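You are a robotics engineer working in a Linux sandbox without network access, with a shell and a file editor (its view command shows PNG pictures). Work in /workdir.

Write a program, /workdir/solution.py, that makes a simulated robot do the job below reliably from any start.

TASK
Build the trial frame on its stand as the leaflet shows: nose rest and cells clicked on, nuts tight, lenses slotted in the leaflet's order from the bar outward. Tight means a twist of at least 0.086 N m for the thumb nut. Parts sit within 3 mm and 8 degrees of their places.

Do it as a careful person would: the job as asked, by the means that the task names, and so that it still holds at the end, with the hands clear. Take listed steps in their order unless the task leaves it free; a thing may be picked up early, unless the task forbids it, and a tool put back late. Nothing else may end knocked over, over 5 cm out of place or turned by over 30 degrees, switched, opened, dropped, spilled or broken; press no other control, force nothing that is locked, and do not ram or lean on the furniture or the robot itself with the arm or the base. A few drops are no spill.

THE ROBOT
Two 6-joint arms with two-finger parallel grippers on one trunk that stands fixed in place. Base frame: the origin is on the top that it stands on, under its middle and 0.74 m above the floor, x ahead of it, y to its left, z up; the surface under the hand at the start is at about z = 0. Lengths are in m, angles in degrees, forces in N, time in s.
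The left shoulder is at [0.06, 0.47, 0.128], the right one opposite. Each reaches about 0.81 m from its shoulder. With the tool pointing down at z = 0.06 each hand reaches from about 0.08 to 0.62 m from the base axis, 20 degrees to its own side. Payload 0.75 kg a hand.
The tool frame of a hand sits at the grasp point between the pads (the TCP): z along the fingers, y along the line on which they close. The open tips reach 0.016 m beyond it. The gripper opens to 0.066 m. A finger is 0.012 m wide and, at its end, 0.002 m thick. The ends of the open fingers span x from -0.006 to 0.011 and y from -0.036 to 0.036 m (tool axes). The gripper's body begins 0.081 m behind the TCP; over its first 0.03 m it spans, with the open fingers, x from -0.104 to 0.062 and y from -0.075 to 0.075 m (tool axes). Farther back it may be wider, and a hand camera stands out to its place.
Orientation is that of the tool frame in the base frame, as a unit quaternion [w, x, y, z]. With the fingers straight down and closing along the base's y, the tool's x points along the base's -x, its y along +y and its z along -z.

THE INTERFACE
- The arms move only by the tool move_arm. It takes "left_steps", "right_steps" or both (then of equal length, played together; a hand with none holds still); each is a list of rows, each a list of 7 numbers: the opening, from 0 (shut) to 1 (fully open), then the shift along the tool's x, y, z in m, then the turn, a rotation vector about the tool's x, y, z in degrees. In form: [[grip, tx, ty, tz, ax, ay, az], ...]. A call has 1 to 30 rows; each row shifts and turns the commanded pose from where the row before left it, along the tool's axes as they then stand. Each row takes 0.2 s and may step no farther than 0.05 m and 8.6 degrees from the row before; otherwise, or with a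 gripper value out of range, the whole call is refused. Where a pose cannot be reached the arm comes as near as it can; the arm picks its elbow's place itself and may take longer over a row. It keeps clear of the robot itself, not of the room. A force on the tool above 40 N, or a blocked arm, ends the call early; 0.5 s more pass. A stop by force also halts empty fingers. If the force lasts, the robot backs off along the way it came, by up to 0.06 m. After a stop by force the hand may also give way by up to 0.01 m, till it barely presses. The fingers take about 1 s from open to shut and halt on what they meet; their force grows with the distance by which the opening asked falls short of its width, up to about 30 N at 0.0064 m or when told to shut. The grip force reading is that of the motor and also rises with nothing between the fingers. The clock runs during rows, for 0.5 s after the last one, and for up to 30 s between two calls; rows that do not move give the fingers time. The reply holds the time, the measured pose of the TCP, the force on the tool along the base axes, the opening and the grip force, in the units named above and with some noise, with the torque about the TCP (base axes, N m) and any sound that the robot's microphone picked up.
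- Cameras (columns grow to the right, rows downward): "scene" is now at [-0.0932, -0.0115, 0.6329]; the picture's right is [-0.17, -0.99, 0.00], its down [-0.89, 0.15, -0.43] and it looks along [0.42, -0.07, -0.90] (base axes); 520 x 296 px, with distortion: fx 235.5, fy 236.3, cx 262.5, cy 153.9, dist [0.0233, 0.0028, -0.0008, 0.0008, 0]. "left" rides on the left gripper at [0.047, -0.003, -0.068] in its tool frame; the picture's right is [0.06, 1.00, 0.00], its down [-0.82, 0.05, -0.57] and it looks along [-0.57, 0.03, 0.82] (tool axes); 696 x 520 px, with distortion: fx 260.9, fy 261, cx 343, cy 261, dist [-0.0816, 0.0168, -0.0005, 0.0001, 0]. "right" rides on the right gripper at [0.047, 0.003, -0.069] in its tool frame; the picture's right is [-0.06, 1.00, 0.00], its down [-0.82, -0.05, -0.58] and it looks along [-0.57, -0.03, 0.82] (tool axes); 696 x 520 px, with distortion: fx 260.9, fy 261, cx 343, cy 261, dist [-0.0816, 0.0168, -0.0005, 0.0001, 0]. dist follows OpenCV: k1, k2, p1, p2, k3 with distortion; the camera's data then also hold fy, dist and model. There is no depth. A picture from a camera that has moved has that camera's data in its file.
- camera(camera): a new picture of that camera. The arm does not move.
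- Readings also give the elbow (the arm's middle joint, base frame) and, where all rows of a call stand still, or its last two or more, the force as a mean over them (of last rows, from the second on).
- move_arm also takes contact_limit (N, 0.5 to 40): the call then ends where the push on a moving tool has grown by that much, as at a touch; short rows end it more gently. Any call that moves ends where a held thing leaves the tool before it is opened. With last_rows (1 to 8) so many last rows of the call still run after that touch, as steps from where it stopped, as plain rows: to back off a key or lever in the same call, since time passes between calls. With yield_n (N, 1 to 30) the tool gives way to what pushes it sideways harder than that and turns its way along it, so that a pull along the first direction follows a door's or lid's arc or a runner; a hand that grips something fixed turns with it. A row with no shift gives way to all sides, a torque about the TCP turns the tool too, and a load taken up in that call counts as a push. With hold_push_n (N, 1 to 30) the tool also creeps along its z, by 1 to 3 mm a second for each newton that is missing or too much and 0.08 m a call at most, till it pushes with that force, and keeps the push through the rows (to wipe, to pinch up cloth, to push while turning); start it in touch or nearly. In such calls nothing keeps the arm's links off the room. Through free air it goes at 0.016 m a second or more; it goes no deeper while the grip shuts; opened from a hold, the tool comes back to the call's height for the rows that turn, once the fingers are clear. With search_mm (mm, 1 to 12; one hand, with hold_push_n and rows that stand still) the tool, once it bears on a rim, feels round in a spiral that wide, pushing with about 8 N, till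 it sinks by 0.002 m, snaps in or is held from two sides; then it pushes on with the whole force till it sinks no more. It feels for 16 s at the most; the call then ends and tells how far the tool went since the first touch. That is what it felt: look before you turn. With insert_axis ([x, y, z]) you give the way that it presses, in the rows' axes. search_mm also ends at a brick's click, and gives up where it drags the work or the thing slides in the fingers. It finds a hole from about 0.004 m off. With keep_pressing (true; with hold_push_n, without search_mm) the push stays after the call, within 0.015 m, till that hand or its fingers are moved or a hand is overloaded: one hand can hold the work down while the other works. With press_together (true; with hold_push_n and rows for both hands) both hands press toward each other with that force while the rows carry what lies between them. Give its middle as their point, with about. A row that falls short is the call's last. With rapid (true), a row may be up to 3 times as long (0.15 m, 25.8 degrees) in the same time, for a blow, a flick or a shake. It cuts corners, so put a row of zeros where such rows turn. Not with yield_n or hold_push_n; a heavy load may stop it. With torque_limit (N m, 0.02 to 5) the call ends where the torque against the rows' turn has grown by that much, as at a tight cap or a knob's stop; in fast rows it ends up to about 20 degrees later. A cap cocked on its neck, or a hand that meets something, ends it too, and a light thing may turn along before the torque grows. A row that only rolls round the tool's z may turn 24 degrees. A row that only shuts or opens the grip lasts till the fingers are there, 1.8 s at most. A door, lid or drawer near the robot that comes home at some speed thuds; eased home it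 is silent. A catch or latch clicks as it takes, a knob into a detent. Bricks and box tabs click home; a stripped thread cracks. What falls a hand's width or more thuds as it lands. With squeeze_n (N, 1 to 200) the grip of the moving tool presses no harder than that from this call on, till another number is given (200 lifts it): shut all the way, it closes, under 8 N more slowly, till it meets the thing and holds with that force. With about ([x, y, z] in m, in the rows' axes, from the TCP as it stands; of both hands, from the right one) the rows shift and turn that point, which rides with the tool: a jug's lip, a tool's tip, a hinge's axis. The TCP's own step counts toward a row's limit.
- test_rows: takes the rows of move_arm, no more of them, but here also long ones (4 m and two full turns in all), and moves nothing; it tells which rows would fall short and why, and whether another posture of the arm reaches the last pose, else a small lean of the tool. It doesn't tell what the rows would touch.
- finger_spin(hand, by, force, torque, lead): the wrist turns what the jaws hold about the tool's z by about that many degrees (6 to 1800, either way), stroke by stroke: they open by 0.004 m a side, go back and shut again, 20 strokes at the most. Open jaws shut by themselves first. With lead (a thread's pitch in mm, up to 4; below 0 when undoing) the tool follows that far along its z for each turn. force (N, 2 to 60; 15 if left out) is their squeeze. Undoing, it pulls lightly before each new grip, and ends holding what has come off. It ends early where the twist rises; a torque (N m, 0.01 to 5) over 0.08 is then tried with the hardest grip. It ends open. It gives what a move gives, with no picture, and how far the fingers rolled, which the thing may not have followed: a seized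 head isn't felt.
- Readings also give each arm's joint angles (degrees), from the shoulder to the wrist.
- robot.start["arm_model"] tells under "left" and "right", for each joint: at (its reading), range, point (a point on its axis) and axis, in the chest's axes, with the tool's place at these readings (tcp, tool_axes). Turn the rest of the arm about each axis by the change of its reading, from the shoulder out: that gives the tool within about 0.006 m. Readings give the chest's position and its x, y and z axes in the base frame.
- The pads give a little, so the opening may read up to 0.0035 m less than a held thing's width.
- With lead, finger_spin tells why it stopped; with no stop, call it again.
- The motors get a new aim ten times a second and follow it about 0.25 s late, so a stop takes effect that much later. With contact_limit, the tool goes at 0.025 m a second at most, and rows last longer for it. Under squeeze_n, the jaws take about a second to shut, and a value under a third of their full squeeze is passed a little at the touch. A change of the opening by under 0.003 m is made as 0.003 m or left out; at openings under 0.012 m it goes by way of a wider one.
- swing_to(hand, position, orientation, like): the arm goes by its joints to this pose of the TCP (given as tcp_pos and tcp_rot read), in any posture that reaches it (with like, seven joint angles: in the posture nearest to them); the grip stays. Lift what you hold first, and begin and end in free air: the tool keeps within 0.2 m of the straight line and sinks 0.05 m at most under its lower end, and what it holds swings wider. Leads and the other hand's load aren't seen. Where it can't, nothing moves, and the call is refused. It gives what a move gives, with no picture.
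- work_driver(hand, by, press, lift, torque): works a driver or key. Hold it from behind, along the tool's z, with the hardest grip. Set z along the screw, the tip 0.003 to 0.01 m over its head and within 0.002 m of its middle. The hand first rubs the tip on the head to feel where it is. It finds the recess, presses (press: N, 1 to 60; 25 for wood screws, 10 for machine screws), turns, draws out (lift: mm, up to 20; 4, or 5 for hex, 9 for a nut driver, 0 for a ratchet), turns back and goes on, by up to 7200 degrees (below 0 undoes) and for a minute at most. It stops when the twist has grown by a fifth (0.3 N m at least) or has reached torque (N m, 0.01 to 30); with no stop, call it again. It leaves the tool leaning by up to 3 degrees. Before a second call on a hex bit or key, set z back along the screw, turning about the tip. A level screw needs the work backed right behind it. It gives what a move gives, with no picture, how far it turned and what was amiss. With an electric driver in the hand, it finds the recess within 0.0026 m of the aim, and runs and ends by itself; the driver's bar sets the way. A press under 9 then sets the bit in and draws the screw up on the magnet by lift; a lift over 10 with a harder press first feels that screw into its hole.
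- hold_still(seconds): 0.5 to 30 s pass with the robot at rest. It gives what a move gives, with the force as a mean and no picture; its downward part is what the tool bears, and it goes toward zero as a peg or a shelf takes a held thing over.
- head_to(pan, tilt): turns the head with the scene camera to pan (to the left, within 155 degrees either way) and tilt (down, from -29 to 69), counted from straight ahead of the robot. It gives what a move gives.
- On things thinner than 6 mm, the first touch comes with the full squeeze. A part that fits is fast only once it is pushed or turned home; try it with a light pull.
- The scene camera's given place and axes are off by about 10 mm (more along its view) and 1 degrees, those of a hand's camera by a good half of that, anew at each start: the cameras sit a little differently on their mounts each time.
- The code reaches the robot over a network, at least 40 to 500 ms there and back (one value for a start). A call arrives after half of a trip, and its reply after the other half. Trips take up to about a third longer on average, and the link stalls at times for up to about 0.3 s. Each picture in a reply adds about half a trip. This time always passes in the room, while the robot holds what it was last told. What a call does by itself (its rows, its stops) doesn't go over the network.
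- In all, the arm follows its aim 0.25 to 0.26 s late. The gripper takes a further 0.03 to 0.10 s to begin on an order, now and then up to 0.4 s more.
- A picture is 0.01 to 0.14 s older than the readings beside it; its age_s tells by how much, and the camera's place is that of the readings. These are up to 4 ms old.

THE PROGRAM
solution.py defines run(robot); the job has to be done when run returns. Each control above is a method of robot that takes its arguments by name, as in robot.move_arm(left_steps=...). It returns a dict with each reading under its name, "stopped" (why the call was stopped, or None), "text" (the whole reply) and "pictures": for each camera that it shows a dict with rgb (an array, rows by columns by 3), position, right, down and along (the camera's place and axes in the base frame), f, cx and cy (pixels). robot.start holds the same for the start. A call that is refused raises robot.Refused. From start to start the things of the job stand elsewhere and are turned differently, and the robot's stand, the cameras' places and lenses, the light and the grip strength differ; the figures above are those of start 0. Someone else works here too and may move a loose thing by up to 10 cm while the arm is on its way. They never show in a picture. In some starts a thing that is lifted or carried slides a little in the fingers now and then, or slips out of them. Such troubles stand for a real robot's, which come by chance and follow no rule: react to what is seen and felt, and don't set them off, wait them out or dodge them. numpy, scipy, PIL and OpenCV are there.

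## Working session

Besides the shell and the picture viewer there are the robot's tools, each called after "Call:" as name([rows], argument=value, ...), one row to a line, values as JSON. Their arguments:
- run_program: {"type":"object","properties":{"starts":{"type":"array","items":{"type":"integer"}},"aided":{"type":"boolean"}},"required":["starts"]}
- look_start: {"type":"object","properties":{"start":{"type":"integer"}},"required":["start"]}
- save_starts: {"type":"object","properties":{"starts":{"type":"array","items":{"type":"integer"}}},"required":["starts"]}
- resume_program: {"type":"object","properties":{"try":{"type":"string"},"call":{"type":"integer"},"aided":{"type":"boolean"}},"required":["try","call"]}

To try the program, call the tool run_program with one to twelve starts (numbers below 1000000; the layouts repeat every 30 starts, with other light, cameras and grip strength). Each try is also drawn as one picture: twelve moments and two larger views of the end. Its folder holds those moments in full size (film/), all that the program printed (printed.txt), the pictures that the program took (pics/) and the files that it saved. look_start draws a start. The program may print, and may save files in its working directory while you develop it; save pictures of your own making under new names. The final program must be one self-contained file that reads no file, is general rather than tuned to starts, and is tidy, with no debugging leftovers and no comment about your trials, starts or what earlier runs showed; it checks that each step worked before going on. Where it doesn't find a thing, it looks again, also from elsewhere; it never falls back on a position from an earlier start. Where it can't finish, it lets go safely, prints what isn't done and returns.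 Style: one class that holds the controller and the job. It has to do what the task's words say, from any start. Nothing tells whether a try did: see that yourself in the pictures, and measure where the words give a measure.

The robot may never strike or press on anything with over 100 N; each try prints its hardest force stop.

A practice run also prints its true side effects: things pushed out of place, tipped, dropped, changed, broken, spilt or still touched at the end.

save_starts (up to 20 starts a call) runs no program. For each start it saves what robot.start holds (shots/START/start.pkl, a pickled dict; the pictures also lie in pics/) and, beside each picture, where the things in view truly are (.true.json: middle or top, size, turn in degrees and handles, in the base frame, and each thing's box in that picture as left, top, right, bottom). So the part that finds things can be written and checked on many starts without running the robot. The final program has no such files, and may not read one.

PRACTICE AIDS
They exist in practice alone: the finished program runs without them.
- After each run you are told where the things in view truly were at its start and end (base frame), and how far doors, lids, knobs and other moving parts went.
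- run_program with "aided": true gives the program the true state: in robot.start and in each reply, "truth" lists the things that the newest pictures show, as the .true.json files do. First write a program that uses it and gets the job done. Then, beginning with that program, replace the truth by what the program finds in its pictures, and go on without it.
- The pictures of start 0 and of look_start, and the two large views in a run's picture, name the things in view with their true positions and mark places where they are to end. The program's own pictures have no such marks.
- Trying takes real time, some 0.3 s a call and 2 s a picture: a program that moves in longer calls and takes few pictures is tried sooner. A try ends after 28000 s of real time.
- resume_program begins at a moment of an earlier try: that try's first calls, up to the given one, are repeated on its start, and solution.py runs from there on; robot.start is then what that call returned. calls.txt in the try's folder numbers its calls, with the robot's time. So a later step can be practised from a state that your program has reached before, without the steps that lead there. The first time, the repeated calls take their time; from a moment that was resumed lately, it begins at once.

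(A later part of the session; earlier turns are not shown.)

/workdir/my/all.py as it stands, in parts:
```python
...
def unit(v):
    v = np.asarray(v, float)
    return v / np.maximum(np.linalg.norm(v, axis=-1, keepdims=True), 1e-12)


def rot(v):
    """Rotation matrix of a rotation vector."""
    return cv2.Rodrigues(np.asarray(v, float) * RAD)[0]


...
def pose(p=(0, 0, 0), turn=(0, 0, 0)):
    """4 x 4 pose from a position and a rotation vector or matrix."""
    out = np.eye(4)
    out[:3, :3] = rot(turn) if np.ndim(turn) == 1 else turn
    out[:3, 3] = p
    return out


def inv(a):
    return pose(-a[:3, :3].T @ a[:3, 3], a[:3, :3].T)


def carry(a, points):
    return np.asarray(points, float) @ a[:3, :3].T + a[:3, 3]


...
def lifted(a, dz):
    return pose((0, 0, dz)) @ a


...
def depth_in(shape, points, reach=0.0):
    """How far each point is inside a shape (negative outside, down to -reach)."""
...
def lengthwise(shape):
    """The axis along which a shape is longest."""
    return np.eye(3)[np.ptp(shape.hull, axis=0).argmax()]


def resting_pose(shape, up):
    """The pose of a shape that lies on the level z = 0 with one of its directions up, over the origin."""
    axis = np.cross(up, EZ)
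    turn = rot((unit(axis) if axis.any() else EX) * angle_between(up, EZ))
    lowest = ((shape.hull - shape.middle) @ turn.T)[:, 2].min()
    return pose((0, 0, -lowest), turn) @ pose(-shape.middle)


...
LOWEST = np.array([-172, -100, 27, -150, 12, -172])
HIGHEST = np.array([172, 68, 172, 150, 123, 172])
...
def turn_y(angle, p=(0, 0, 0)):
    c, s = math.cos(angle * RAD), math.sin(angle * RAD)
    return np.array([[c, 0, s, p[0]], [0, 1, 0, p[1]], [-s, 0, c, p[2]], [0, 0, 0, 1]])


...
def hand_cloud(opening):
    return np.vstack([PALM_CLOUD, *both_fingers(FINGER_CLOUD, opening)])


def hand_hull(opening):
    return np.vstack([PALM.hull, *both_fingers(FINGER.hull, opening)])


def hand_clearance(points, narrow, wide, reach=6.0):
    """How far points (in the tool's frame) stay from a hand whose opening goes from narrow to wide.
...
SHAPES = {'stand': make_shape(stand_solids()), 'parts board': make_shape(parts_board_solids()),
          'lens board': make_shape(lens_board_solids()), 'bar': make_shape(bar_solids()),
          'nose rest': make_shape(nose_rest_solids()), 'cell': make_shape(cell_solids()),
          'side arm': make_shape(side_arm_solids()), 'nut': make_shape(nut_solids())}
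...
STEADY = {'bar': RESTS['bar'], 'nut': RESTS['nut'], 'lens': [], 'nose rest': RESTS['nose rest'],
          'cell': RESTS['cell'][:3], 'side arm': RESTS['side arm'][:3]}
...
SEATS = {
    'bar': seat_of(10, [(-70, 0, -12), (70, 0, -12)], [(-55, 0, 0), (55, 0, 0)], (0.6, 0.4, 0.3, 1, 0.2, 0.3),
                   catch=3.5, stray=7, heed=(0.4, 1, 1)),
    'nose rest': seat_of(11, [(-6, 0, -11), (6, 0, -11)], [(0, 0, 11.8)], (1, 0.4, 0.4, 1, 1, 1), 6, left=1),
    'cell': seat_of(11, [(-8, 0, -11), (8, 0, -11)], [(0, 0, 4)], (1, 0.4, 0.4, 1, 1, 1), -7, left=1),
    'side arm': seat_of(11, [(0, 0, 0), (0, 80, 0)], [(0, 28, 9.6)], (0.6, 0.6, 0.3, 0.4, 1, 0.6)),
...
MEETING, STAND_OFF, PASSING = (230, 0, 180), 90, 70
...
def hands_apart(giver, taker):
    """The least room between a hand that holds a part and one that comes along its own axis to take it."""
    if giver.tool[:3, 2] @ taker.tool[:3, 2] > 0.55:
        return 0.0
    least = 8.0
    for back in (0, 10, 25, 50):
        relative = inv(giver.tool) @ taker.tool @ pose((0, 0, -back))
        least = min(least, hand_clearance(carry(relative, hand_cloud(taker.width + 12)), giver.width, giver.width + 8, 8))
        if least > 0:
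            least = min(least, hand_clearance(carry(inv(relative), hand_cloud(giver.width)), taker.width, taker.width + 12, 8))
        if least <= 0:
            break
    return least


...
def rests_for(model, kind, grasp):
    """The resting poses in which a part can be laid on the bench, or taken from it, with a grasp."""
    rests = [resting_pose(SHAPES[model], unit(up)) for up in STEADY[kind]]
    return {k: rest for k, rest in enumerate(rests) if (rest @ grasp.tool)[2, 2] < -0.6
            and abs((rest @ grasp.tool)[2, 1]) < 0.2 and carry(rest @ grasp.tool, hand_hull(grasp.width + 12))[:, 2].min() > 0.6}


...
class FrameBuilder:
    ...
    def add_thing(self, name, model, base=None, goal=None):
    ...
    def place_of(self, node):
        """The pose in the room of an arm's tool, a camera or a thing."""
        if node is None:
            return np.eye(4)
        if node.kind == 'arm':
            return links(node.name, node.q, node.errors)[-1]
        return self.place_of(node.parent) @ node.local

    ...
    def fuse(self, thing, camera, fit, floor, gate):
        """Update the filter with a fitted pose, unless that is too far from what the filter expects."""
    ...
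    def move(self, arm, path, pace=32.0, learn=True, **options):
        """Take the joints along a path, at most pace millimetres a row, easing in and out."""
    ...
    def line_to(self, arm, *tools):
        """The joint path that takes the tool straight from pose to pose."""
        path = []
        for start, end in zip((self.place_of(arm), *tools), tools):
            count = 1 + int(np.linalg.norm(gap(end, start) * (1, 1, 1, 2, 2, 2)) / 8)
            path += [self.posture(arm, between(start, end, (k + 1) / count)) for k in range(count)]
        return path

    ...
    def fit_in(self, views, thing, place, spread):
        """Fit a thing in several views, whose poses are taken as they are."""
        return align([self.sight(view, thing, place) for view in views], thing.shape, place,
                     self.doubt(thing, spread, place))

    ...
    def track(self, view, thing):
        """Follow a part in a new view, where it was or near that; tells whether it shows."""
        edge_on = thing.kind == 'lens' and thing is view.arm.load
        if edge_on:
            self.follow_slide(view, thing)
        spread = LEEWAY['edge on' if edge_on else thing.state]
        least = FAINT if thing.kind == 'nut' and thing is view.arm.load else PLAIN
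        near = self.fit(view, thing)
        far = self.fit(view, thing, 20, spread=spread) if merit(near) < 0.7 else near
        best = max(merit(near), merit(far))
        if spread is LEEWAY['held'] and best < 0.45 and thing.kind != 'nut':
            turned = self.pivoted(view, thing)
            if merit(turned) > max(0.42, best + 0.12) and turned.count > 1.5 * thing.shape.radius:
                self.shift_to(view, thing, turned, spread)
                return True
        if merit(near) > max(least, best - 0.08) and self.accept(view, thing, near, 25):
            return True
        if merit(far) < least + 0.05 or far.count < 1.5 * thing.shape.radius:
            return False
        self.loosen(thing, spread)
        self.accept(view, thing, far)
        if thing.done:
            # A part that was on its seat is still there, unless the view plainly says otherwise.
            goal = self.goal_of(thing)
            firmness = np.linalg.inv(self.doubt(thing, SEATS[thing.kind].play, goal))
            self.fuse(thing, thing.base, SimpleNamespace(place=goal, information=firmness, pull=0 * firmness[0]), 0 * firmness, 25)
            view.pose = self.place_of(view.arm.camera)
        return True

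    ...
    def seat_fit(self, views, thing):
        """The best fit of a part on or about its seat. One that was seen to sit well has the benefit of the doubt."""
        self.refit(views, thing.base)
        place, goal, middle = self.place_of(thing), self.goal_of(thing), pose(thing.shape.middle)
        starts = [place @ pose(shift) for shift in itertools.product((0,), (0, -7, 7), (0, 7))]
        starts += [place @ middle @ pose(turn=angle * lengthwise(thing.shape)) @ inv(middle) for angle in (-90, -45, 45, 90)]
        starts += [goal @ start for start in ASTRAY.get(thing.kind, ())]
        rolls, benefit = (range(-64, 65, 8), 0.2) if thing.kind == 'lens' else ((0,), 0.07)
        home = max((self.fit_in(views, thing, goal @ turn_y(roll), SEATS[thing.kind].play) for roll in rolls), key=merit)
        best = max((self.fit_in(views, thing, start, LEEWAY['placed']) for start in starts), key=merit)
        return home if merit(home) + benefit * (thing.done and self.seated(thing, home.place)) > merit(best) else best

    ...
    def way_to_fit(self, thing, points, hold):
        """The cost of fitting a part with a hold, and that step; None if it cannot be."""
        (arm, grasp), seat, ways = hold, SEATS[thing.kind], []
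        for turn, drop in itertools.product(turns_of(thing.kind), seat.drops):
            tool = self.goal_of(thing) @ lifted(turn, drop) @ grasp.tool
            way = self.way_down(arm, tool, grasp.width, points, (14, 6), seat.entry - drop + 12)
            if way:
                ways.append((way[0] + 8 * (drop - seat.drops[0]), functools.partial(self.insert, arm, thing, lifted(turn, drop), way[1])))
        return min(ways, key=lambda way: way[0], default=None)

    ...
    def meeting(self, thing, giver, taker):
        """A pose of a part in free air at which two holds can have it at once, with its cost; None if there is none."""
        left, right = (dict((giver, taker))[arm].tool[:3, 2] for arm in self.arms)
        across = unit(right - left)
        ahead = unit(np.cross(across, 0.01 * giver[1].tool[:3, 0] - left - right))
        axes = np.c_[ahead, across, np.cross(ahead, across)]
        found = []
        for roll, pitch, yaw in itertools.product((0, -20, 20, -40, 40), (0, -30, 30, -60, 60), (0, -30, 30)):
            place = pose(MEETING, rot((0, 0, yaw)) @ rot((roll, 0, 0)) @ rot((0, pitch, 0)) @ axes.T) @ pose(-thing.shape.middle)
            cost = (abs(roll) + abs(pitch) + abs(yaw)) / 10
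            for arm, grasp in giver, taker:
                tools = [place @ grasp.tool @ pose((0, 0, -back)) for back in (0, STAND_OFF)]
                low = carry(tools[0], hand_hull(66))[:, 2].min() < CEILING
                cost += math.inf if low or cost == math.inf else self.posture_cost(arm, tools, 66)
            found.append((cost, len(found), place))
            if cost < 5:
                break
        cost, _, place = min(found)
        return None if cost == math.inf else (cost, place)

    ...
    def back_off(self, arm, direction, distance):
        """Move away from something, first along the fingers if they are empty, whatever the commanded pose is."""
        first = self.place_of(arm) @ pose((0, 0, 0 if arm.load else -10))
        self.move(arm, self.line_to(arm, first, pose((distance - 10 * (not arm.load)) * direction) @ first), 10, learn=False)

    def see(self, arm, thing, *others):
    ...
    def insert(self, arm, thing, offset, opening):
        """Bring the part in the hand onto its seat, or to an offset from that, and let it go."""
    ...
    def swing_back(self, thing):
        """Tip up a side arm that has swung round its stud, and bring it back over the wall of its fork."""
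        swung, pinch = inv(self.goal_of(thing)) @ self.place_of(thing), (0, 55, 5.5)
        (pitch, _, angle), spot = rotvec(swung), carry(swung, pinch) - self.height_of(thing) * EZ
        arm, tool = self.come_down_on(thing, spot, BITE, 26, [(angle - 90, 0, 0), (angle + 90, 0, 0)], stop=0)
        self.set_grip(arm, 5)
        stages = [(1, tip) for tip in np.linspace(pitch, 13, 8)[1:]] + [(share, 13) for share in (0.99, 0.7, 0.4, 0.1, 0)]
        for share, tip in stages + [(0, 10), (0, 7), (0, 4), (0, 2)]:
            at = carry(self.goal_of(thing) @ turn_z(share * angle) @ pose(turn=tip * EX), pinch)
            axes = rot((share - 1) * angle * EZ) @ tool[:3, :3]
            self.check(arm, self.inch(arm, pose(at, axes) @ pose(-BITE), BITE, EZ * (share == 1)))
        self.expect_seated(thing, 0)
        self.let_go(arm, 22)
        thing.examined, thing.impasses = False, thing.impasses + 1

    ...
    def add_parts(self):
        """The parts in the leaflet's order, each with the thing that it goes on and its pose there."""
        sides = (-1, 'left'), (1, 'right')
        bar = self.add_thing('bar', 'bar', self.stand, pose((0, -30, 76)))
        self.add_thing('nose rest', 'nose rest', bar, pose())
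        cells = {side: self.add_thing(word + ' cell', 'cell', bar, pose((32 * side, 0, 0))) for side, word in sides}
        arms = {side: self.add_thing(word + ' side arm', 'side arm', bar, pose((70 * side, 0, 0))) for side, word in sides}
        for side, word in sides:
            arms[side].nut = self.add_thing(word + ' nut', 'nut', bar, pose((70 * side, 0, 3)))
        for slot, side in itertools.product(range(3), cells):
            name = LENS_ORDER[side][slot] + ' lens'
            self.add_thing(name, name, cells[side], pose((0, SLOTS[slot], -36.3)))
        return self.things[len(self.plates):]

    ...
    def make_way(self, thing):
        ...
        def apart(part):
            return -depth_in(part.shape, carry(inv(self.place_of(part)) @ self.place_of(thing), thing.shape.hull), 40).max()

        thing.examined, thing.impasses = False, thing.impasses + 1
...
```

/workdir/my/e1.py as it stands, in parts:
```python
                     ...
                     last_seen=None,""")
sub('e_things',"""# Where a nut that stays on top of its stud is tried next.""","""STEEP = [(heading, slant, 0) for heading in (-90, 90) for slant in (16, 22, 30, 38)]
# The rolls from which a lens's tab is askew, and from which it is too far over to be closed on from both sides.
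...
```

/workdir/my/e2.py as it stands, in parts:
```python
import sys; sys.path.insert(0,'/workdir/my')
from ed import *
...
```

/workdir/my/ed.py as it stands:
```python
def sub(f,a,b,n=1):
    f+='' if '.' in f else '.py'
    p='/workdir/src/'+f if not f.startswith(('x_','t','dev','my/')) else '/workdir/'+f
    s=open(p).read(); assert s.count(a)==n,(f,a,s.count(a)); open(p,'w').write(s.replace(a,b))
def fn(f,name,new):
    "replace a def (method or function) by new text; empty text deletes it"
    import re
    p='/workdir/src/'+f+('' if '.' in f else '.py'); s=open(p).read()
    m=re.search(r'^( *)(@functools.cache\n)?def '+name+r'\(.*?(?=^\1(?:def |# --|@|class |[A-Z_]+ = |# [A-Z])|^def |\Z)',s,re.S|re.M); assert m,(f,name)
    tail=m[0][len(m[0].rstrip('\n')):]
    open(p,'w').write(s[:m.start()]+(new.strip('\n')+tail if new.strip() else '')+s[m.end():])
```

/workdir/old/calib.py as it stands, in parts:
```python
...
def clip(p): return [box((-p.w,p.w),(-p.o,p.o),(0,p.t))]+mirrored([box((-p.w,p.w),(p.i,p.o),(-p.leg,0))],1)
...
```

```bash
cd /workdir && cat src/g_look.py src/h_travel.py
```

```text
    # -- Looking ---------------------------------------------------------------------------------

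    def snap(self, arm, picture=None):
        """A new view through a hand's camera."""
        if picture is None:
            picture = self.robot.camera(camera=arm.name)['pictures'][arm.name]
        view = make_view(picture, arm.white)
        view.arm, view.pose = arm, self.place_of(arm.camera)
        own = [PALM.solids[0]] + [s for piece in FINGERS + [FINGER_ROOT] for s in both_fingers(piece, arm.opening)]
        mask_out(view, [carry(inv(arm.camera.local), solid) for solid in own])
        other = self.other(arm)
        frames = links(other.name, other.q, other.errors)
        view.hand = [(PALM, frames[6]), (FOREARM, frames[3])] + [
            (FINGER, frames[6] @ np.diag((1, side, 1, 1)) @ pose((0, other.opening / 2, 0))) for side in (1, -1)]
        return view

    def sight(self, view, thing, place):
        """A view with all that may hide a thing in it, if the thing is at that place."""
        back = inv(view.pose)
        middle = carry(back @ place, thing.shape.middle)
        others = []
        for shape, where in view.hand + [(t.shape, self.place_of(t)) for t in self.things
                                         if t is not thing and t.state != 'unseen']:
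            centre = carry(back @ where, shape.middle)
            along = np.clip(centre @ middle / (middle @ middle), 0, 1)
            if np.linalg.norm(centre - along * middle) < shape.radius + thing.shape.radius:
                others.append((shape, back @ where))
        return view, others

    def fit(self, view, thing, leeway=12, place=None, spread=np.zeros(6)):
        """Fit a thing in the newest view of a camera, near where the filter has it or near a place."""
        view.pose = self.place_of(view.arm.camera)
        place = self.place_of(thing) if place is None else place
        moves = adjoint(inv(place)) @ (self.motion_of(thing if thing.state != 'unseen' else None)
                                       - self.motion_of(view.arm.camera))
        cov = moves @ self.cov @ moves.T + self.doubt(thing, spread, place) + 1e-6 * np.eye(6)
        return align([self.sight(view, thing, place)], thing.shape, place, cov, leeway)

    def accept(self, view, thing, fit, gate=math.inf):
        """Take a fit into the filter, allowing for what is not exact in the shapes and the lens."""
        ray = thing.shape.middle - (inv(fit.place) @ view.pose)[:3, 3]
        far, size = np.linalg.norm(ray), thing.shape.radius
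        side = 0.1 + far / 1200
        turn = side / size / RAD
        floor = scatter(pose(thing.shape.middle, pointing(ray, (0.6, 0.7, 0.4))),
                        (side, side, side * max(1.5, far / size), 2 * turn, 2 * turn, turn))
        taken = self.fuse(thing, view.arm.camera, fit, floor, gate)
        view.pose = self.place_of(view.arm.camera)
        return taken

    def shift_to(self, view, thing, fit, spread):
        """A thing is found somewhere else than where it was."""
        self.put(thing, thing.parent, fit.prior, 'loose' if thing.state == 'unseen' else thing.state)
        self.loosen(thing, spread)
        self.accept(view, thing, fit)

    def calibrate(self, arm, picture=None):
        """Find how a camera sits on its hand from the look of the fingers."""
        view = self.snap(arm, picture)
        mask_out(view, [])
        arm.shape = make_shape({'dark': [s for piece in FINGERS for s in both_fingers(piece, arm.opening)]})
        if self.cov[arm.camera.at, arm.camera.at].trace() > 10:
            given, trials = arm.camera.local, []
            for shift in itertools.product((0, -7, 7), (0,), (0, -9, 9), (0,), (0,), (0,)):
                arm.camera.local = nudge(given, np.array(shift))
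                fit = self.fit(view, arm, 60)
                trials.append((fit.support, (inv(fit.place) @ view.pose)[:3, 3].tolist()))
            arm.camera.local = pose(max(trials)[1], given[:3, :3])
        fit = self.fit(view, arm, 6)
        if fit.support > 0.35:
            self.accept(view, arm, fit)
        return fit

    def in_view(self, view, thing):
        """The share of a thing that lies in the clear part of a view."""
        cloud = thing.shape.cloud[::1 + len(thing.shape.cloud) // 200]
        points = carry(inv(view.pose) @ self.place_of(thing), cloud)
        return np.mean(sample(view.clear, project(view, points)) * (points[:, 2] > 15))

    def plate_fit(self, view, plate):
        """The best fit of the stand or a board anywhere in a view, or None."""
        material, half = PLATES[plate.model]
        fits = [self.fit(view, plate, 12, spot @ turn_z(quarter), (15, 15, 0, 0, 0, 6))
                for spot in plate_spots(view, material, half, 2)
                for quarter in range(0, 360, 90 if half[0] == half[1] else 180)]
        best = max((f for f in fits if f.count > 300 and f.support > 0.5), key=upright_support, default=None)
        return best if best and upright_support(best) > 0.35 else None

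    def find_plates(self, view, wanted):
        """Search a view for plates, the plainest first; what stands on one is taken to have moved with it."""
        seen = []
        while True:
            fits = [(plate, self.plate_fit(view, plate)) for plate in wanted if plate not in seen]
            fits = [(plate, fit) for plate, fit in fits if fit]
            if not fits:
                return seen
            plate, fit = max(fits, key=lambda f: f[1].support * min(f[1].count, 450))
            if plate.state == 'unseen' or not self.accept(view, plate, fit, 30):
                self.shift_to(view, plate, fit, (60, 60, 0, 0, 0, 20))
            seen.append(plate)

    def track_plate(self, view, plate):
        """Follow a plate that may have been nudged, from a hand that may be a little off; tells whether it shows."""
        self.loosen(plate, (0.15, 0.15, 0, 0, 0, 0.05))
        near = self.fit(view, plate)
        far = self.fit(view, plate, spread=(3, 3, 2, 0.7, 0.7, 1)) if near.count > 200 else near
        plain = near.support > 0.45 + 15 / (near.count + 1) and near.count > 70 + near.reach ** 2
        if plain and near.support > far.support - 0.04 and self.accept(view, plate, near, 30):
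            return True
        if far is near or far.support < 0.45 + 30 / (far.count + 1):
            return False
        tool = np.arange(view.arm.at.stop - 6, view.arm.at.stop)
        self.cov[tool, tool] += 4 * ERROR_SPREAD[-6:] ** 2
        self.loosen(plate, (3, 3, 0, 0, 0, 1))
        return self.accept(view, plate, far, 40)

    def tipped(self, view, plate):
        """Whether a view shows a plate lifted at one side."""
        fit = self.fit(view, plate, 30, lifted(self.place_of(plate), 6), (4, 4, 8, 5, 5, 3))
        return fit.support > 0.6 and fit.count > 300 and angle_between(fit.place[:3, 2], EZ) > 2

    def track_plates(self, view):
        """Follow the stand and the boards in a new view; gives those that it shows."""
        seen, missing = [], [plate for plate in self.plates if plate.state == 'unseen']
        for plate in sorted((p for p in self.plates if p not in missing), key=lambda p: -self.in_view(view, p)):
            share = self.in_view(view, plate)
            if share > 0.08 and self.track_plate(view, plate):
                seen.append(plate)
            elif share > 0.3:
                missing.append(plate)
        return seen + self.find_plates(view, missing)

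    def fit_in(self, views, thing, place, spread):
        """Fit a thing in several views, whose poses are taken as they are."""
        return align([self.sight(view, thing, place) for view in views], thing.shape, place,
                     self.doubt(thing, spread, place))

    def vacant(self, thing, place, leeway):
        """Whether a thing could be at a place without being inside another."""
        points, middle = carry(place, thing.shape.cloud[::3]), carry(place, thing.shape.middle)
        if any(np.linalg.norm(blank - middle[:2]) < 10 for blank in thing.blanks):
            return False
        for other in self.things:
            if other is not thing and other.state != 'unseen':
                back = inv(self.place_of(other))
                apart = np.linalg.norm(carry(back, middle) - other.shape.middle)
                twin = other.kind == thing.kind and apart < (6 if other.state == 'placed' else 13)
                if twin or depth_in(other.shape, carry(back, points)).max() > leeway:
                    return False
        return True

    def homes_of(self, thing):
        board, places = HOMES[thing.kind]
        board = next(plate for plate in self.plates if plate.name == board)
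        return [self.place_of(board) @ place for place in places]

    def rests_of(self, thing):
        """The ways in which a thing may lie: on a level top, or astray on its holder."""
        astray = [pose(home[:3, 3] * EZ - thing.shape.middle * (1, 1, 0)) for home in HOMES[thing.kind][1][:1]]
        return [resting_pose(thing.shape, unit(up)) for up in RESTS[thing.kind]] + astray

    def over(self, plate, points):
        return np.all(np.abs(carry(inv(self.place_of(plate)), points)[..., :2]) < PLATES[plate.name][1], -1)

    def floor_under(self, points):
        """The height of the bench or the plate under each of some points."""
        return PLATE_TOP * np.any([self.over(plate, points) for plate in self.plates], 0)

    def likeliest(self, thing, fits):
        """The best of some fits, or None. One that sinks into what it lies on is marked down."""
        def worth(fit):
            hull = carry(fit.place, thing.shape.hull)
            return merit(fit) - 0.16 * ramp((self.floor_under(hull) - hull[:, 2]).max(), 0.8, 2.8)

        return max(filter(None, fits), key=worth, default=None)

    def best_fit(self, views, thing, places, spread):
        fits = [self.fit_in(views, thing, place, spread) for place in places if self.vacant(thing, place, 4.5)]
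        return self.likeliest(thing, [fit for fit in fits if fit.count > 30 and self.vacant(thing, fit.place, 3)])

    def sweep_for(self, views, thing, low, high):
        """The best fit of a thing that lies loose between two corners."""
        edges = [edge_maps(view, [outline(view, t.shape, inv(view.pose) @ self.place_of(t), step=1.5)
                                  for t in self.things if t is not thing and t.state != 'unseen']) for view in views]
        places = sweep(views, edges, thing.shape, self.rests_of(thing), low, high, 24)
        return self.best_fit(views, thing, places, UNSURE)

    # -- Getting about ---------------------------------------------------------------------------

    def extent(self, arm):
        """Points that span a hand and its load, in the tool's frame."""
        back = inv(self.place_of(arm))
        return np.vstack([hand_hull(max(arm.opening, 66 * arm.grip))]
                         + [carry(back @ self.place_of(thing), thing.shape.hull) for thing in self.riders(arm)])

    def balls(self, arm, q):
        balls = arm_balls(arm.name, q, arm.errors)
        if arm.load:
            hull = arm.load.shape.hull
            points = carry(links(arm.name, q, arm.errors)[-1] @ arm.load.local, hull[::1 + len(hull) // 12])
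            balls = np.vstack([balls, np.c_[points, np.full(len(points), 10)]])
        return balls

    def room_gap(self, balls):
        """How far balls are from the leaflet and the head's mast."""
        local = carry(inv(self.leaflet @ turn_y(LEAFLET_LEAN)), balls[:, :3])
        nearest = np.clip(local, (0, -LEAFLET_HALF, 0), (150, LEAFLET_HALF, LEAFLET_HEIGHT))
        return min((np.linalg.norm(local - nearest, axis=1) - balls[:, 3]).min(), ball_gap(balls, MAST_BALLS))

    def hand_gap(self, arm, q, opening):
        """The same for an arm in a posture; where it is close, the hand's true shape counts."""
        balls = arm_balls(arm.name, q, arm.errors)
        free = self.room_gap(balls)
        if -25 < free < 15:
            cloud = carry(links(arm.name, q, arm.errors)[-1], hand_cloud(opening))
            balls = np.vstack([balls[:-len(HAND_BALLS)], np.c_[cloud, np.full(len(cloud), 8)]])
            free = max(free, min(15, self.room_gap(balls)))
        return free

    def rise(self, arm, q):
        """The joint path on which a hand goes straight up from q till it is above all that is on the bench."""
        tool = links(arm.name, q, arm.errors)[-1]
        need = CEILING - carry(tool, self.extent(arm))[:, 2].min()
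        heights = np.linspace(0, need, 2 + int(need / 10))[1:] if need > 0 else []
        return [q] + [self.posture(arm, lifted(tool, z)) for z in heights]

    def crossing(self, arm, start, end, tuck, swing):
        """A joint path that stays above the bench; on the way the arm is tucked in and swung out by some degrees."""
        path, extent = [], self.extent(arm)
        for share in np.linspace(0, 1, 2 + int((np.abs(end - start).max() + 2 * max(tuck, swing)) / 3)):
            along = ramp(share, 0.2, 0.8) if swing else share
            away = ramp(min(share, 1 - share), 0, 0.2) if swing else math.sin(math.pi * share)
            q = np.clip(start + along * (end - start) + away * np.array([-swing, -tuck, 0.7 * tuck, 0, 0, 0]), LOWEST, HIGHEST)
            while carry(links(arm.name, q, arm.errors)[-1], extent)[:, 2].min() < CEILING - 5 and q[1] > LOWEST[1]:
                q[1] -= 0.5
            path.append(q)
        return path

    def route(self, arm, q):
        """A path to q that is clear of the room and the other arm, or None."""
        up, down = self.rise(arm, arm.q), self.rise(arm, q)[::-1]
        other = self.balls(self.other(arm), self.other(arm).q)

        def gaps(path):
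            return np.array([(self.room_gap(b), ball_gap(b, other)) for b in (self.balls(arm, p) for p in path)])

        least = np.minimum((20, 25), gaps([up[-1], down[0]]).min(0) - 3)
        if gaps(down)[:, 1].min() < 15:
            return None
        for tuck, swing in (0, 0), (12, 0), (25, 0), (45, 0), (0, 15), (15, 15), (30, 30), (30, 60):
            across = self.crossing(arm, up[-1], down[0], tuck, swing)
            if np.all(gaps(across) > least):
                return up + across + down
        return None

    def check(self, arm, stopped):
        if stopped:
            raise Setback(f'the {arm.name} arm was stopped: {stopped}')

    def follow(self, arm, path, pace=32.0):
        self.check(arm, self.move(arm, path, pace))

    def get_free(self, arm):
        """If an arm's commanded pose is in doubt, take it up into free air and set that anew."""
        if not arm.sure:
            arm.aim = arm.q if arm.aim is None else arm.aim
            path = self.rise(arm, arm.q)
            if len(path) > 1:
                self.move(arm, path, 20, learn=False)
            with contextlib.suppress(Setback):
                self.anchor(arm)

    def travel(self, arm, q, beside=False):
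        """Take an arm to a posture over the top of things; the other arm makes way if it has to."""
        self.get_free(arm)
        other, path = self.other(arm), self.route(arm, q)
        crowded = path is None or ball_gap(self.balls(arm, q), self.balls(other, other.q)) < 90
        if crowded and not beside and np.abs(other.q - PARKED)[:5].max() > 5:
            self.park(other)
            path = self.route(arm, q)
        if path is None:
            raise Setback(f'the {arm.name} arm has no clear way')
        self.follow(arm, path)

    def park(self, arm):
        parked = np.r_[PARKED[:5], np.clip(arm.q[5], -90, 90)]
        self.get_free(arm)
        self.follow(arm, self.route(arm, parked) or self.rise(arm, arm.q) + [parked])

    def viewpoint(self, arm, target, distance, tilts=(0, 12, 24, 36), headings=range(-180, 180, 30), near=None):
        """The handiest posture from which an arm's camera sees a point, with a cost; None if there is none."""
        found, near = [], arm.q if near is None else near
        for tilt, heading in itertools.product(tilts, headings):
            axes = rot((0, 0, heading)) @ rot((0, 9 - tilt, 0)) @ DOWN
            tool, sight = pose(target - axes @ (distance * SIGHT + arm.mount[:3, 3]), axes), axes @ SIGHT
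            too_low = max(0, CEILING - 15 - carry(tool, self.extent(arm))[:, 2].min())
            q = joints_for(arm.name, pose(too_low * sight / sight[2]) @ tool, arm.errors)
            if slack(q) > 3:
                found.append((3 * abs(tilt - tilts[0]) + 0.3 * np.abs(q - near).sum(), tilt, heading, q))
        for cost, _, _, q in sorted(found):
            if self.room_gap(self.balls(arm, q)) > 20:
                return cost, q
        return None
```

```bash
cd /workdir && cat > my/e3.py <<'E'
import sys; sys.path.insert(0,'/workdir/my')
from ed import *
sub('e_things',"""        least = min(least, hand_clearance(carry(relative, hand_cloud(taker.width + 12)), giver.width, giver.width + 8, 8))
        if least > 0:
            least = min(least, hand_clearance(carry(inv(relative), hand_cloud(giver.width)), taker.width, taker.width + 12, 8))
""","""        points = carry(relative, hand_cloud(taker.width + 12))
        least = min(least, hand_clearance(points, giver.width, giver.width + 8, 8))
        if least > 0:
            points = carry(inv(relative), hand_cloud(giver.width))
            least = min(least, hand_clearance(points, taker.width, taker.width + 12, 8))
""")
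sub('e_things',"""    rests = [resting_pose(SHAPES[model], unit(up)) for up in STEADY[kind]]
    return {k: rest for k, rest in enumerate(rests) if (rest @ grasp.tool)[2, 2] < -0.6
            and abs((rest @ grasp.tool)[2, 1]) < 0.2 and carry(rest @ grasp.tool, hand_hull(grasp.width + 12))[:, 2].min() > 0.6}
""","""    def handy(tool):
        return tool[2, 2] < -0.6 and abs(tool[2, 1]) < 0.2 and carry(tool, hand_hull(grasp.width + 12))[:, 2].min() > 0.6

    rests = [resting_pose(SHAPES[model], unit(up)) for up in STEADY[kind]]
    return {k: rest for k, rest in enumerate(rests) if handy(rest @ grasp.tool)}
""".replace("""        return tool[2, 2] < -0.6 and abs(tool[2, 1]) < 0.2 and carry(tool, hand_hull(grasp.width + 12))[:, 2].min() > 0.6
""","""        return (tool[2, 2] < -0.6 and abs(tool[2, 1]) < 0.2
                and carry(tool, hand_hull(grasp.width + 12))[:, 2].min() > 0.6)
"""))
sub('h_travel',"""            q = np.clip(start + along * (end - start) + away * np.array([-swing, -tuck, 0.7 * tuck, 0, 0, 0]), LOWEST, HIGHEST)
""","""            detour = away * np.array([-swing, -tuck, 0.7 * tuck, 0, 0, 0])
            q = np.clip(start + along * (end - start) + detour, LOWEST, HIGHEST)
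""")
sub('i_find',"""            self.fuse(thing, thing.base, SimpleNamespace(place=goal, information=firmness, pull=0 * firmness[0]), 0 * firmness, 25)
""","""            seated = SimpleNamespace(place=goal, information=firmness, pull=np.zeros(6))
            self.fuse(thing, thing.base, seated, np.zeros((6, 6)), 25)
""")
sub('i_find',"""        starts += [place @ middle @ pose(turn=angle * lengthwise(thing.shape)) @ inv(middle) for angle in (-90, -45, 45, 90)]
""","""        starts += [place @ middle @ pose(turn=angle * lengthwise(thing.shape)) @ inv(middle)
                   for angle in (-90, -45, 45, 90)]
""")
sub('i_find',"""        home = max((self.fit_in(views, thing, goal @ turn_y(roll), SEATS[thing.kind].play) for roll in rolls), key=merit)
""","""        play = SEATS[thing.kind].play
        home = max((self.fit_in(views, thing, goal @ turn_y(roll), play) for roll in rolls), key=merit)
""")
sub('j_plan',"""                ways.append((way[0] + 8 * (drop - seat.drops[0]), functools.partial(self.insert, arm, thing, lifted(turn, drop), way[1])))
""","""                step = functools.partial(self.insert, arm, thing, lifted(turn, drop), way[1])
                ways.append((way[0] + 8 * (drop - seat.drops[0]), step))
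""")
sub('j_plan',"""            place = pose(MEETING, rot((0, 0, yaw)) @ rot((roll, 0, 0)) @ rot((0, pitch, 0)) @ axes.T) @ pose(-thing.shape.middle)
""","""            turn = rot((0, 0, yaw)) @ rot((roll, 0, 0)) @ rot((0, pitch, 0)) @ axes.T
            place = pose(MEETING, turn) @ pose(-thing.shape.middle)
""")
sub('k_hands',"""        self.move(arm, self.line_to(arm, first, pose((distance - 10 * (not arm.load)) * direction) @ first), 10, learn=False)
""","""        last = pose((distance if arm.load else distance - 10) * direction) @ first
        self.move(arm, self.line_to(arm, first, last), 10, learn=False)
""")
sub('k_hands',"""        stages = [(1, tip) for tip in np.linspace(pitch, 13, 8)[1:]] + [(share, 13) for share in (0.99, 0.7, 0.4, 0.1, 0)]
        for share, tip in stages + [(0, 10), (0, 7), (0, 4), (0, 2)]:
""","""        stages = [(1, tip) for tip in np.linspace(pitch, 13, 8)[1:]]
        stages += [(share, 13) for share in (0.99, 0.7, 0.4, 0.1, 0)] + [(0, tip) for tip in (10, 7, 4, 2)]
        for share, tip in stages:
""")
sub('l_job',"""        arms = {side: self.add_thing(word + ' side arm', 'side arm', bar, pose((70 * side, 0, 0))) for side, word in sides}
""","""        arms = {side: self.add_thing(word + ' side arm', 'side arm', bar, pose((70 * side, 0, 0)))
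                for side, word in sides}
""")
sub('l_job',"""            return -depth_in(part.shape, carry(inv(self.place_of(part)) @ self.place_of(thing), thing.shape.hull), 40).max()
""","""            hull = carry(inv(self.place_of(part)) @ self.place_of(thing), thing.shape.hull)
            return -depth_in(part.shape, hull, 40).max()
""")
E
python my/e3.py; awk 'length>120 && !/self\.note\(/ {print FILENAME": "FNR": "$0}' src/*.py; cat src/c_vision.py
```

```text
# ---------------------------------------------------------------------------
# Pictures, and the fitting of shapes to the edges seen in them.
# ---------------------------------------------------------------------------

# Direction of each paint in the plane of log colour ratios, the leeway of that
# direction, and the least and most strength of the colour.
PAINTS = {'teal': (161, 14, 0.22, 9), 'wood': (9, 14, 0.16, 0.85), 'orange': (-7, 12, 0.6, 9),
          'brass': (17, 9, 0.72, 9), 'red': (-25, 16, 0.35, 9), 'blue': (186, 13, 0.3, 9),
          'yellow': (16, 9, 0.72, 9), 'green': (110, 38, 0.17, 9)}


def ramp(x, low, high):
    return np.clip((x - low) / (high - low), 0, 1)


def colour_ratios(image):
    r, g, b = np.moveaxis(np.log(image + 8), -1, 0)
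    return r - b, g - (r + b) / 2


def grey_level(rgb):
    """The colour that the grey bench top has in a picture."""
    pixels = cv2.resize(np.float32(rgb), None, fx=0.25, fy=0.25, interpolation=cv2.INTER_AREA).reshape(-1, 3)
    warm, green = colour_ratios(pixels)
    lit, middle = pixels.mean(1) > 60, (0.0, 0.04)
    for reach in (0.25, 0.15, 0.08):
        near = lit & (np.hypot(warm - middle[0], green - middle[1]) < reach)
        if near.sum() < 50:
            return np.full(3, 140.0)
        middle = np.median(warm[near]), np.median(green[near])
    return np.median(pixels[near], 0)


def make_view(picture, white):
    """A picture of a hand camera, with the maps that the fitting needs."""
    raw = cv2.GaussianBlur(np.float32(picture['rgb']), (0, 0), 0.6)
    image = raw * np.float32(130 / white)
    grey = image.mean(2, keepdims=True)
    vivid = grey + 1.6 * (image - grey)
    warm, green = colour_ratios(image)
    return SimpleNamespace(
        focal=np.array([picture['f'], picture.get('fy', picture['f'])]),
        centre=np.array([picture['cx'], picture['cy']]), dist=np.array(picture.get('dist', np.zeros(5)), float),
        size=np.array(image.shape[1::-1]), grey=grey[..., 0], paints={}, pose=np.eye(4),
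        slope_x=cv2.Scharr(vivid, -1, 1, 0, scale=1 / 32), slope_y=cv2.Scharr(vivid, -1, 0, 1, scale=1 / 32),
        hue=np.degrees(np.arctan2(green, warm)), strength=np.hypot(warm, green),
        glare=ramp(raw[..., 0], 238, 250) * ramp(raw[..., 1], 205, 230), clear=np.ones(raw.shape[:2], np.float32))


def paint(view, name):
    """For each pixel, how well it agrees with a material (0 to 1)."""
    if name not in view.paints:
        if name in PAINTS:
            hue, leeway, least, most = PAINTS[name]
            leeway = leeway + 20 * ramp(view.grey, 24, 10)
            out = (ramp(np.abs(wrap(view.hue - hue)), 1.5 * leeway, 0.7 * leeway)
                   * ramp(view.strength, 0.6 * least, 1.2 * least) * ramp(view.strength, 1.2 * most, 0.9 * most))
        elif name in ('dark', 'black'):
            out = ramp(view.grey, 105, 65) * ramp(view.strength, 0.6, 0.35)
        elif name in ('pale', 'white'):
            out = ramp(view.grey, 50, 90) * ramp(view.strength, 0.42, 0.25)
        else:
            out = ramp(view.strength, 0.7, 0.3)
        view.paints[name] = np.float32(np.maximum(out, 0.8 * view.glare) if name in ('brass', 'steel') else out)
    return view.paints[name]


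def project(view, points):
    """Pixels of points that are given in the camera's frame."""
    z = np.maximum(points[..., 2], 5.0)
    x, y = np.clip(points[..., 0] / z, -3, 3), np.clip(points[..., 1] / z, -3, 3)
    k1, k2, p1, p2, k3 = view.dist
    r2 = x * x + y * y
    gain = 1 + r2 * (k1 + r2 * (k2 + r2 * k3))
    return np.stack([x * gain + 2 * p1 * x * y + p2 * (r2 + 2 * x * x),
                     y * gain + 2 * p2 * x * y + p1 * (r2 + 2 * y * y)], -1) * view.focal + view.centre


def pixels_of(view, points):
    """Pixels of points that are given in the room's frame."""
    return project(view, carry(inv(view.pose), points))


def sample(image, pixels):
    """Values of a map at pixels; they are zero beyond its border."""
    if pixels.size == 0:
        return np.zeros(pixels.shape[:-1] + image.shape[2:], np.float32)
    flat = np.ascontiguousarray(pixels, np.float32).reshape(-1, pixels.shape[-2], 2)
    return cv2.remap(image, flat, None, cv2.INTER_LINEAR).reshape(pixels.shape[:-1] + image.shape[2:])


def mask_out(view, solids):
    """Mark as not clear the picture's border and what convex solids (in the camera's frame) cover."""
    mask = np.ones(view.grey.shape, np.uint8)
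    mask[1:-1, 1:-1] = 0
    for corners in solids:
        points = np.vstack([t * corners[:, None] + (1 - t) * corners for t in (0.25, 0.5)]).reshape(-1, 3)
        points = points[points[:, 2] > 5]
        if len(points) > 2:
            cv2.fillConvexPoly(mask, cv2.convexHull(project(view, points).round().astype(np.int32)), 1)
    view.clear = np.float32(1 - cv2.dilate(mask, np.ones((5, 5))))


def outline(view, shape, place, others=(), step=3.0):
    """The edge points of a shape that a view should show; all places are in the camera's frame."""
    eye = inv(place)[:3, 3]
    sight = eye - shape.point
    front1, front2 = np.sum(shape.n1 * sight, 1) > 0, np.sum(shape.n2 * sight, 1) > 0
    rim = front1 ^ front2
    k = np.flatnonzero(rim | (front1 & front2 & ~shape.smooth))
    seen = carry(place, shape.point[k])
    pixel = project(view, seen)
    along = (project(view, seen + 0.1 * shape.tangent[k] @ place[:3, :3].T) - pixel) * 10
    keep = ((shape.rank[k] < np.linalg.norm(along, axis=1) * shape.length[k] / step)
            & (sample(view.clear, pixel) > 0.5) & (seen[:, 2] > 15))
    for other, where in [(shape, place), *others]:
        back = inv(where)
        keep[keep] = ~hidden_by(other, back[:3, 3], carry(back, seen[keep]))
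    k, seen, pixel = k[keep], seen[keep], pixel[keep]
    normal = unit(along[keep])[:, ::-1] * (1, -1)
    inward = project(view, seen + 0.1 * shape.inward[k] @ place[:3, :3].T) - pixel
    normal *= np.where(np.sum(normal * inward, 1) > 0, -1, 1)[:, None]
    # How the points move across their edges when the shape moves along and about its own axes.
    slope = np.stack([np.sum((project(view, seen + 0.05 * axis) - pixel) * normal, 1) * 20
                      for axis in place[:3, :3].T], 1)
    return SimpleNamespace(pixel=pixel, normal=normal, rim=rim[k], material=shape.material[k], point=shape.point[k],
                           jacobian=np.c_[slope, np.cross(shape.point[k], slope) * RAD])


def find_edges(view, line, reach, count=5):
    """Look across each point of an outline for the strongest steps; gives their offsets and weights."""
    step = 0.5 if reach < 12 else 1.0
    s = np.arange(-reach - step, reach + 1.5 * step, step)
    n = np.float32(line.normal[:, None])
    at = line.pixel[:, None] + s[None, :, None] * n
    gx, gy = sample(view.slope_x, at), sample(view.slope_y, at)
    across = np.sum((gx * n[..., :1] + gy * n[..., 1:]) ** 2, 2)
    askew = np.sum(gx ** 2 + gy ** 2, 2) - across
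    size = np.sqrt(across)
    left, mid, right, at = size[:, :-2], size[:, 1:-1], size[:, 2:], at[:, 1:-1]
    contrast = np.sqrt(np.maximum(across - 2 * askew, 0))[:, 1:-1] / (sample(view.grey, at) + 50)
    weight = contrast ** 2 / (contrast ** 2 + 0.045 ** 2) * ((mid >= left) & (mid > right))
    weight *= sample(view.clear, at) > 0.5
    for m in np.unique(line.material):
        rows = line.material == m
        inner = sample(paint(view, MATERIALS[m]), at[rows] - 1.6 * n[rows])
        outer = sample(paint(view, MATERIALS[m]), at[rows] + 1.6 * n[rows])
        weight[rows] *= 0.08 + 0.92 * np.where(line.rim[rows, None], inner, np.sqrt(inner * outer))
    offset = s[1:-1] + step * np.clip((left - right) / (2 * (left + right - 2 * mid) - 1e-6), -0.5, 0.5)
    best = np.argsort(-weight, 1)[:, :count]
    return np.take_along_axis(offset, best, 1), np.take_along_axis(weight, best, 1)


def borne_out(offset, weight, shift, blur):
    """For each edge point, how well an edge in the picture bears it out (0 to 1)."""
    return (weight * np.exp(-0.5 * ((offset - shift[..., None]) / blur) ** 2)).max(-1)


def settle(offset, weight, jacobian, x, mean, stiffness, blurs):
    """Move x till the edge points lie on the edges found; gives x and the edges' information."""
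    for blur in blurs:
        miss = offset - (jacobian @ x)[:, None]
        share = weight * np.exp(-0.5 * (miss / blur) ** 2)
        share /= (share.sum(1, keepdims=True) + 0.15) * max(1.2, blur) ** 2
        information = jacobian.T @ (jacobian * share.sum(1)[:, None])
        force = jacobian.T @ np.sum(share * miss, 1) - stiffness @ (x - mean)
        x = x + np.linalg.solve(information + stiffness, force)
    return x, information


def align(sights, shape, prior, cov, leeway=12):
    """Fit a shape to the edges in one or more views, near a pose in the room with a covariance.

    Each sight is a view with the other shapes that may hide it there. The leeway bounds the search,
    in pixels. Gives the pose, the edges' information and pull there, and the share of them that was seen.
    """
    stiffness, place, reach = np.linalg.inv(cov), prior, None
    for turn in range(7):
        lines = [outline(view, shape, inv(view.pose) @ place, others) for view, others in sights]
        jacobian = np.vstack([line.jacobian for line in lines])
        if len(jacobian) < 12:
            return SimpleNamespace(place=prior, support=0.0, count=0, reach=0)
        if reach is None:
            doubt = np.linalg.inv(stiffness + jacobian.T @ jacobian * 2 / (len(jacobian) * leeway ** 2))
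            widest = reach = np.clip(3 * np.sqrt(np.sum(jacobian @ doubt * jacobian, 1).mean()), 4, 45)
        found = [find_edges(view, line, reach) for (view, _), line in zip(sights, lines) if len(line.pixel)]
        offset, weight = (np.vstack(column) for column in zip(*found))
        mean, blurs = twist(inv(place) @ prior), np.geomspace(max(1.3, reach / 6), max(0.9, reach / 16), 6)
        starts = np.zeros((1, 6))
        if turn == 0 and reach > 5:
            starts = np.random.default_rng(0).normal(size=(int(40 * reach), 6)) @ np.linalg.cholesky(doubt).T
            starts[0] = 0
            few = slice(None, None, 1 + len(jacobian) // 120)
            scores = borne_out(offset[few], weight[few], starts @ jacobian[few].T, blurs[0]).sum(1)
            starts = starts[np.argsort(-scores)[:6]]
        fits = [settle(offset, weight, jacobian, x, mean, stiffness, blurs) for x in starts]
        scores = [borne_out(offset, weight, jacobian @ x, blurs[-1]).sum()
                  - 0.5 * (x - mean) @ stiffness @ (x - mean) for x, _ in fits]
        x, information = fits[int(np.argmax(scores))]
        place = stepped(place, x)
        if reach <= 4 and np.abs(jacobian @ x).mean() < 0.5:
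            break
        reach = max(4, reach / 3)
    seen = borne_out(offset, weight, jacobian @ x, 1.0)
    rim = np.concatenate([line.rim for line in lines])
    return SimpleNamespace(place=place, information=information, pull=stiffness @ (x - mean), lines=lines,
                           count=len(seen), seen=seen, reach=widest, prior=prior,
                           support=np.average(seen, weights=np.where(rim, 1, 0.4)))


def level_grid(xs, ys, z):
    return np.stack(np.broadcast_arrays(xs[None, :], ys[:, None], z), -1)


def peaks(score, count, apart):
    """Rows and columns of the highest spots of a map that lie some way apart."""
    top = score >= cv2.dilate(score, np.ones((2 * apart + 1,) * 2, np.uint8))
    rows, columns = np.nonzero(top & (score > 0))
    best = np.argsort(-score[rows, columns])[:count]
    return list(zip(rows[best], columns[best]))


def plate_spots(view, material, half, count):
    """Poses at which a flat rectangle of a material may lie on the bench."""
    cell = 4.0
    xs, ys = np.arange(-20, 620, cell), np.arange(-520, 520, cell)
    pixels = pixels_of(view, level_grid(xs, ys, 8))
    clear = sample(view.clear, pixels)
    evidence = sample(paint(view, material), pixels) * clear
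    near = np.arange(-42, 43) * cell
    yaws = np.arange(0, 90 if half[0] == half[1] else 180, 5)
    scores = []
    for yaw in yaws:
        out = (np.abs(level_grid(near, near, 0) @ rot((0, 0, yaw)))[..., :2] - half).max(-1)
        inside, around = np.float32(out < 0), np.float32((out > 2) & (out < 18))
        scores.append(cv2.filter2D(evidence - 0.35 * clear, -1, inside, borderType=cv2.BORDER_CONSTANT)
                      - 1.5 * cv2.filter2D(evidence, -1, around, borderType=cv2.BORDER_CONSTANT))
    score = np.max(scores, 0) * np.float32(cell ** 2 / (4 * half[0] * half[1])) - np.float32(0.12)
    return [pose((xs[c], ys[r], 0), (0, 0, yaws[np.argmax([s[r, c] for s in scores])]))
            for r, c in peaks(score, count, 25)]


def upright_support(fit):
    """The share of a plate's posts and holders that a fit bears out."""
    upright = np.concatenate([line.point[:, 2] > 12 for line in fit.lines])
    return fit.seen[upright].sum() / (upright.sum() + 20)


def edge_maps(view, known):
    """How strong the edges of a view are in eight directions, apart from those along known outlines."""
    mask = np.zeros(view.grey.shape, np.uint8)
    for line in known:
        mask[tuple(line.pixel.round().astype(int).T[::-1])] = 1
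    fresh = view.clear * (1 - 0.8 * cv2.dilate(mask, np.ones((3, 3))))
    xx, xy, yy = (np.sum(a * b, 2) / (view.grey + 50) ** 2 for a, b in (
        (view.slope_x, view.slope_x), (view.slope_x, view.slope_y), (view.slope_y, view.slope_y)))
    maps = []
    for k in range(8):
        c, s = math.cos(k * math.pi / 8), math.sin(k * math.pi / 8)
        contrast = np.maximum(5 * (c * c * xx + 2 * c * s * xy + s * s * yy) - 4 * (xx + yy), 0)
        maps.append(cv2.GaussianBlur(np.float32(contrast / (contrast + 0.06 ** 2) * fresh), (0, 0), 1.0))
    return maps


def top_outline(shape, rest, count):
    """Some of the level edges that a resting shape shows from above: points, inward directions, materials."""
    point, tangent, inward = carry(rest, shape.point), *(v @ rest[:3, :3].T for v in (shape.tangent, shape.inward))
    up1, up2 = shape.n1 @ rest[2, :3] > 0.05, shape.n2 @ rest[2, :3] > 0.05
    k = np.flatnonzero((up1 ^ up2) & (np.abs(tangent[:, 2]) < 0.6))
    k = k[~hidden_by(shape, carry(inv(rest), 3000 * EZ), shape.point[k])]
    k = k[np.argsort(shape.rank[k] / shape.length[k])[:count]]
    across = unit(np.cross(tangent[k], EZ))
    return point[k], across * np.where(np.sum(across * inward[k], 1) < 0, -1, 1)[:, None], shape.material[k]


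def sweep(views, edges, shape, rests, low, high, count):
    """The likeliest poses of a shape that lies on the bench or on a plate, between two corners."""
    cell, layer = 2.0, 4.0
    pad = int(shape.radius / cell) + 3
    xs, ys = (np.arange(a - pad * cell, b + pad * cell, cell) for a, b in zip(low, high))
    middle = np.r_[(low + high) / 2, 0]

    @functools.cache
    def seen_from(level):
        pixels = [pixels_of(view, level_grid(xs, ys, level * layer)) for view in views]
        return pixels, 255 / np.maximum(sum(sample(view.clear, p) for view, p in zip(views, pixels)), 1)

    @functools.cache
    def evidence(level, channel):
        (pixels, scale), total = seen_from(level), 0
        for view, maps, p in zip(views, edges, pixels):
            if isinstance(channel, str):
                total += sample(paint(view, channel) * view.clear, p)
            else:
                dx, dy = np.diff(pixels_of(view, [middle, middle + rot((0, 0, 22.5 * channel)) @ EY]), axis=0)[0]
                total += sample(maps[round(math.atan2(dx, -dy) * 8 / math.pi) % 8], p)
        return np.uint16(total * scale)

    def mean_over(points, channels):
        total = np.zeros((len(ys) - 2 * pad, len(xs) - 2 * pad), np.uint16)
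        for (x, y, level), channel in zip((points / (cell, cell, layer)).round().astype(int).tolist(), channels):
            total += evidence(level, channel)[pad + y:y - pad, pad + x:x - pad]
        return total * np.float32(1 / 255 / len(points))

    found = []
    for rest in rests:
        point, inward, material = top_outline(shape, rest, 70)
        for yaw, level in itertools.product(np.linspace(0, 360, int(1.3 * shape.radius), False), (0, PLATE_TOP)):
            turn = turn_z(yaw, (0, 0, level))
            at, towards = carry(turn, point), inward @ turn[:3, :3].T
            channels = np.round(np.arctan2(towards[:, 1], towards[:, 0]) * 8 / math.pi).astype(int) % 8
            score = (mean_over(at, channels.tolist())
                     * mean_over((at + 1.5 * towards)[::3], [MATERIALS[m] for m in material[::3]]))
            found += [(score[r, c], pose((xs[c + pad], ys[r + pad], 0)) @ turn @ rest) for r, c in peaks(score, 3, 5)]
    best = []
    for _, place in sorted(found, key=lambda f: -f[0]):
        near = [b for b in best if np.linalg.norm(carry(b, shape.middle) - carry(place, shape.middle)) < 12]
        if len(near) < 6 and all(np.linalg.norm(gap(b, place)[3:]) > 25 for b in near):
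            best.append(place)
        if len(best) == count:
            break
    return best


def merit(fit):
    """A fit's support, marked down where it rests on few edges."""
    return fit.support * fit.count / (fit.count + 15)
```

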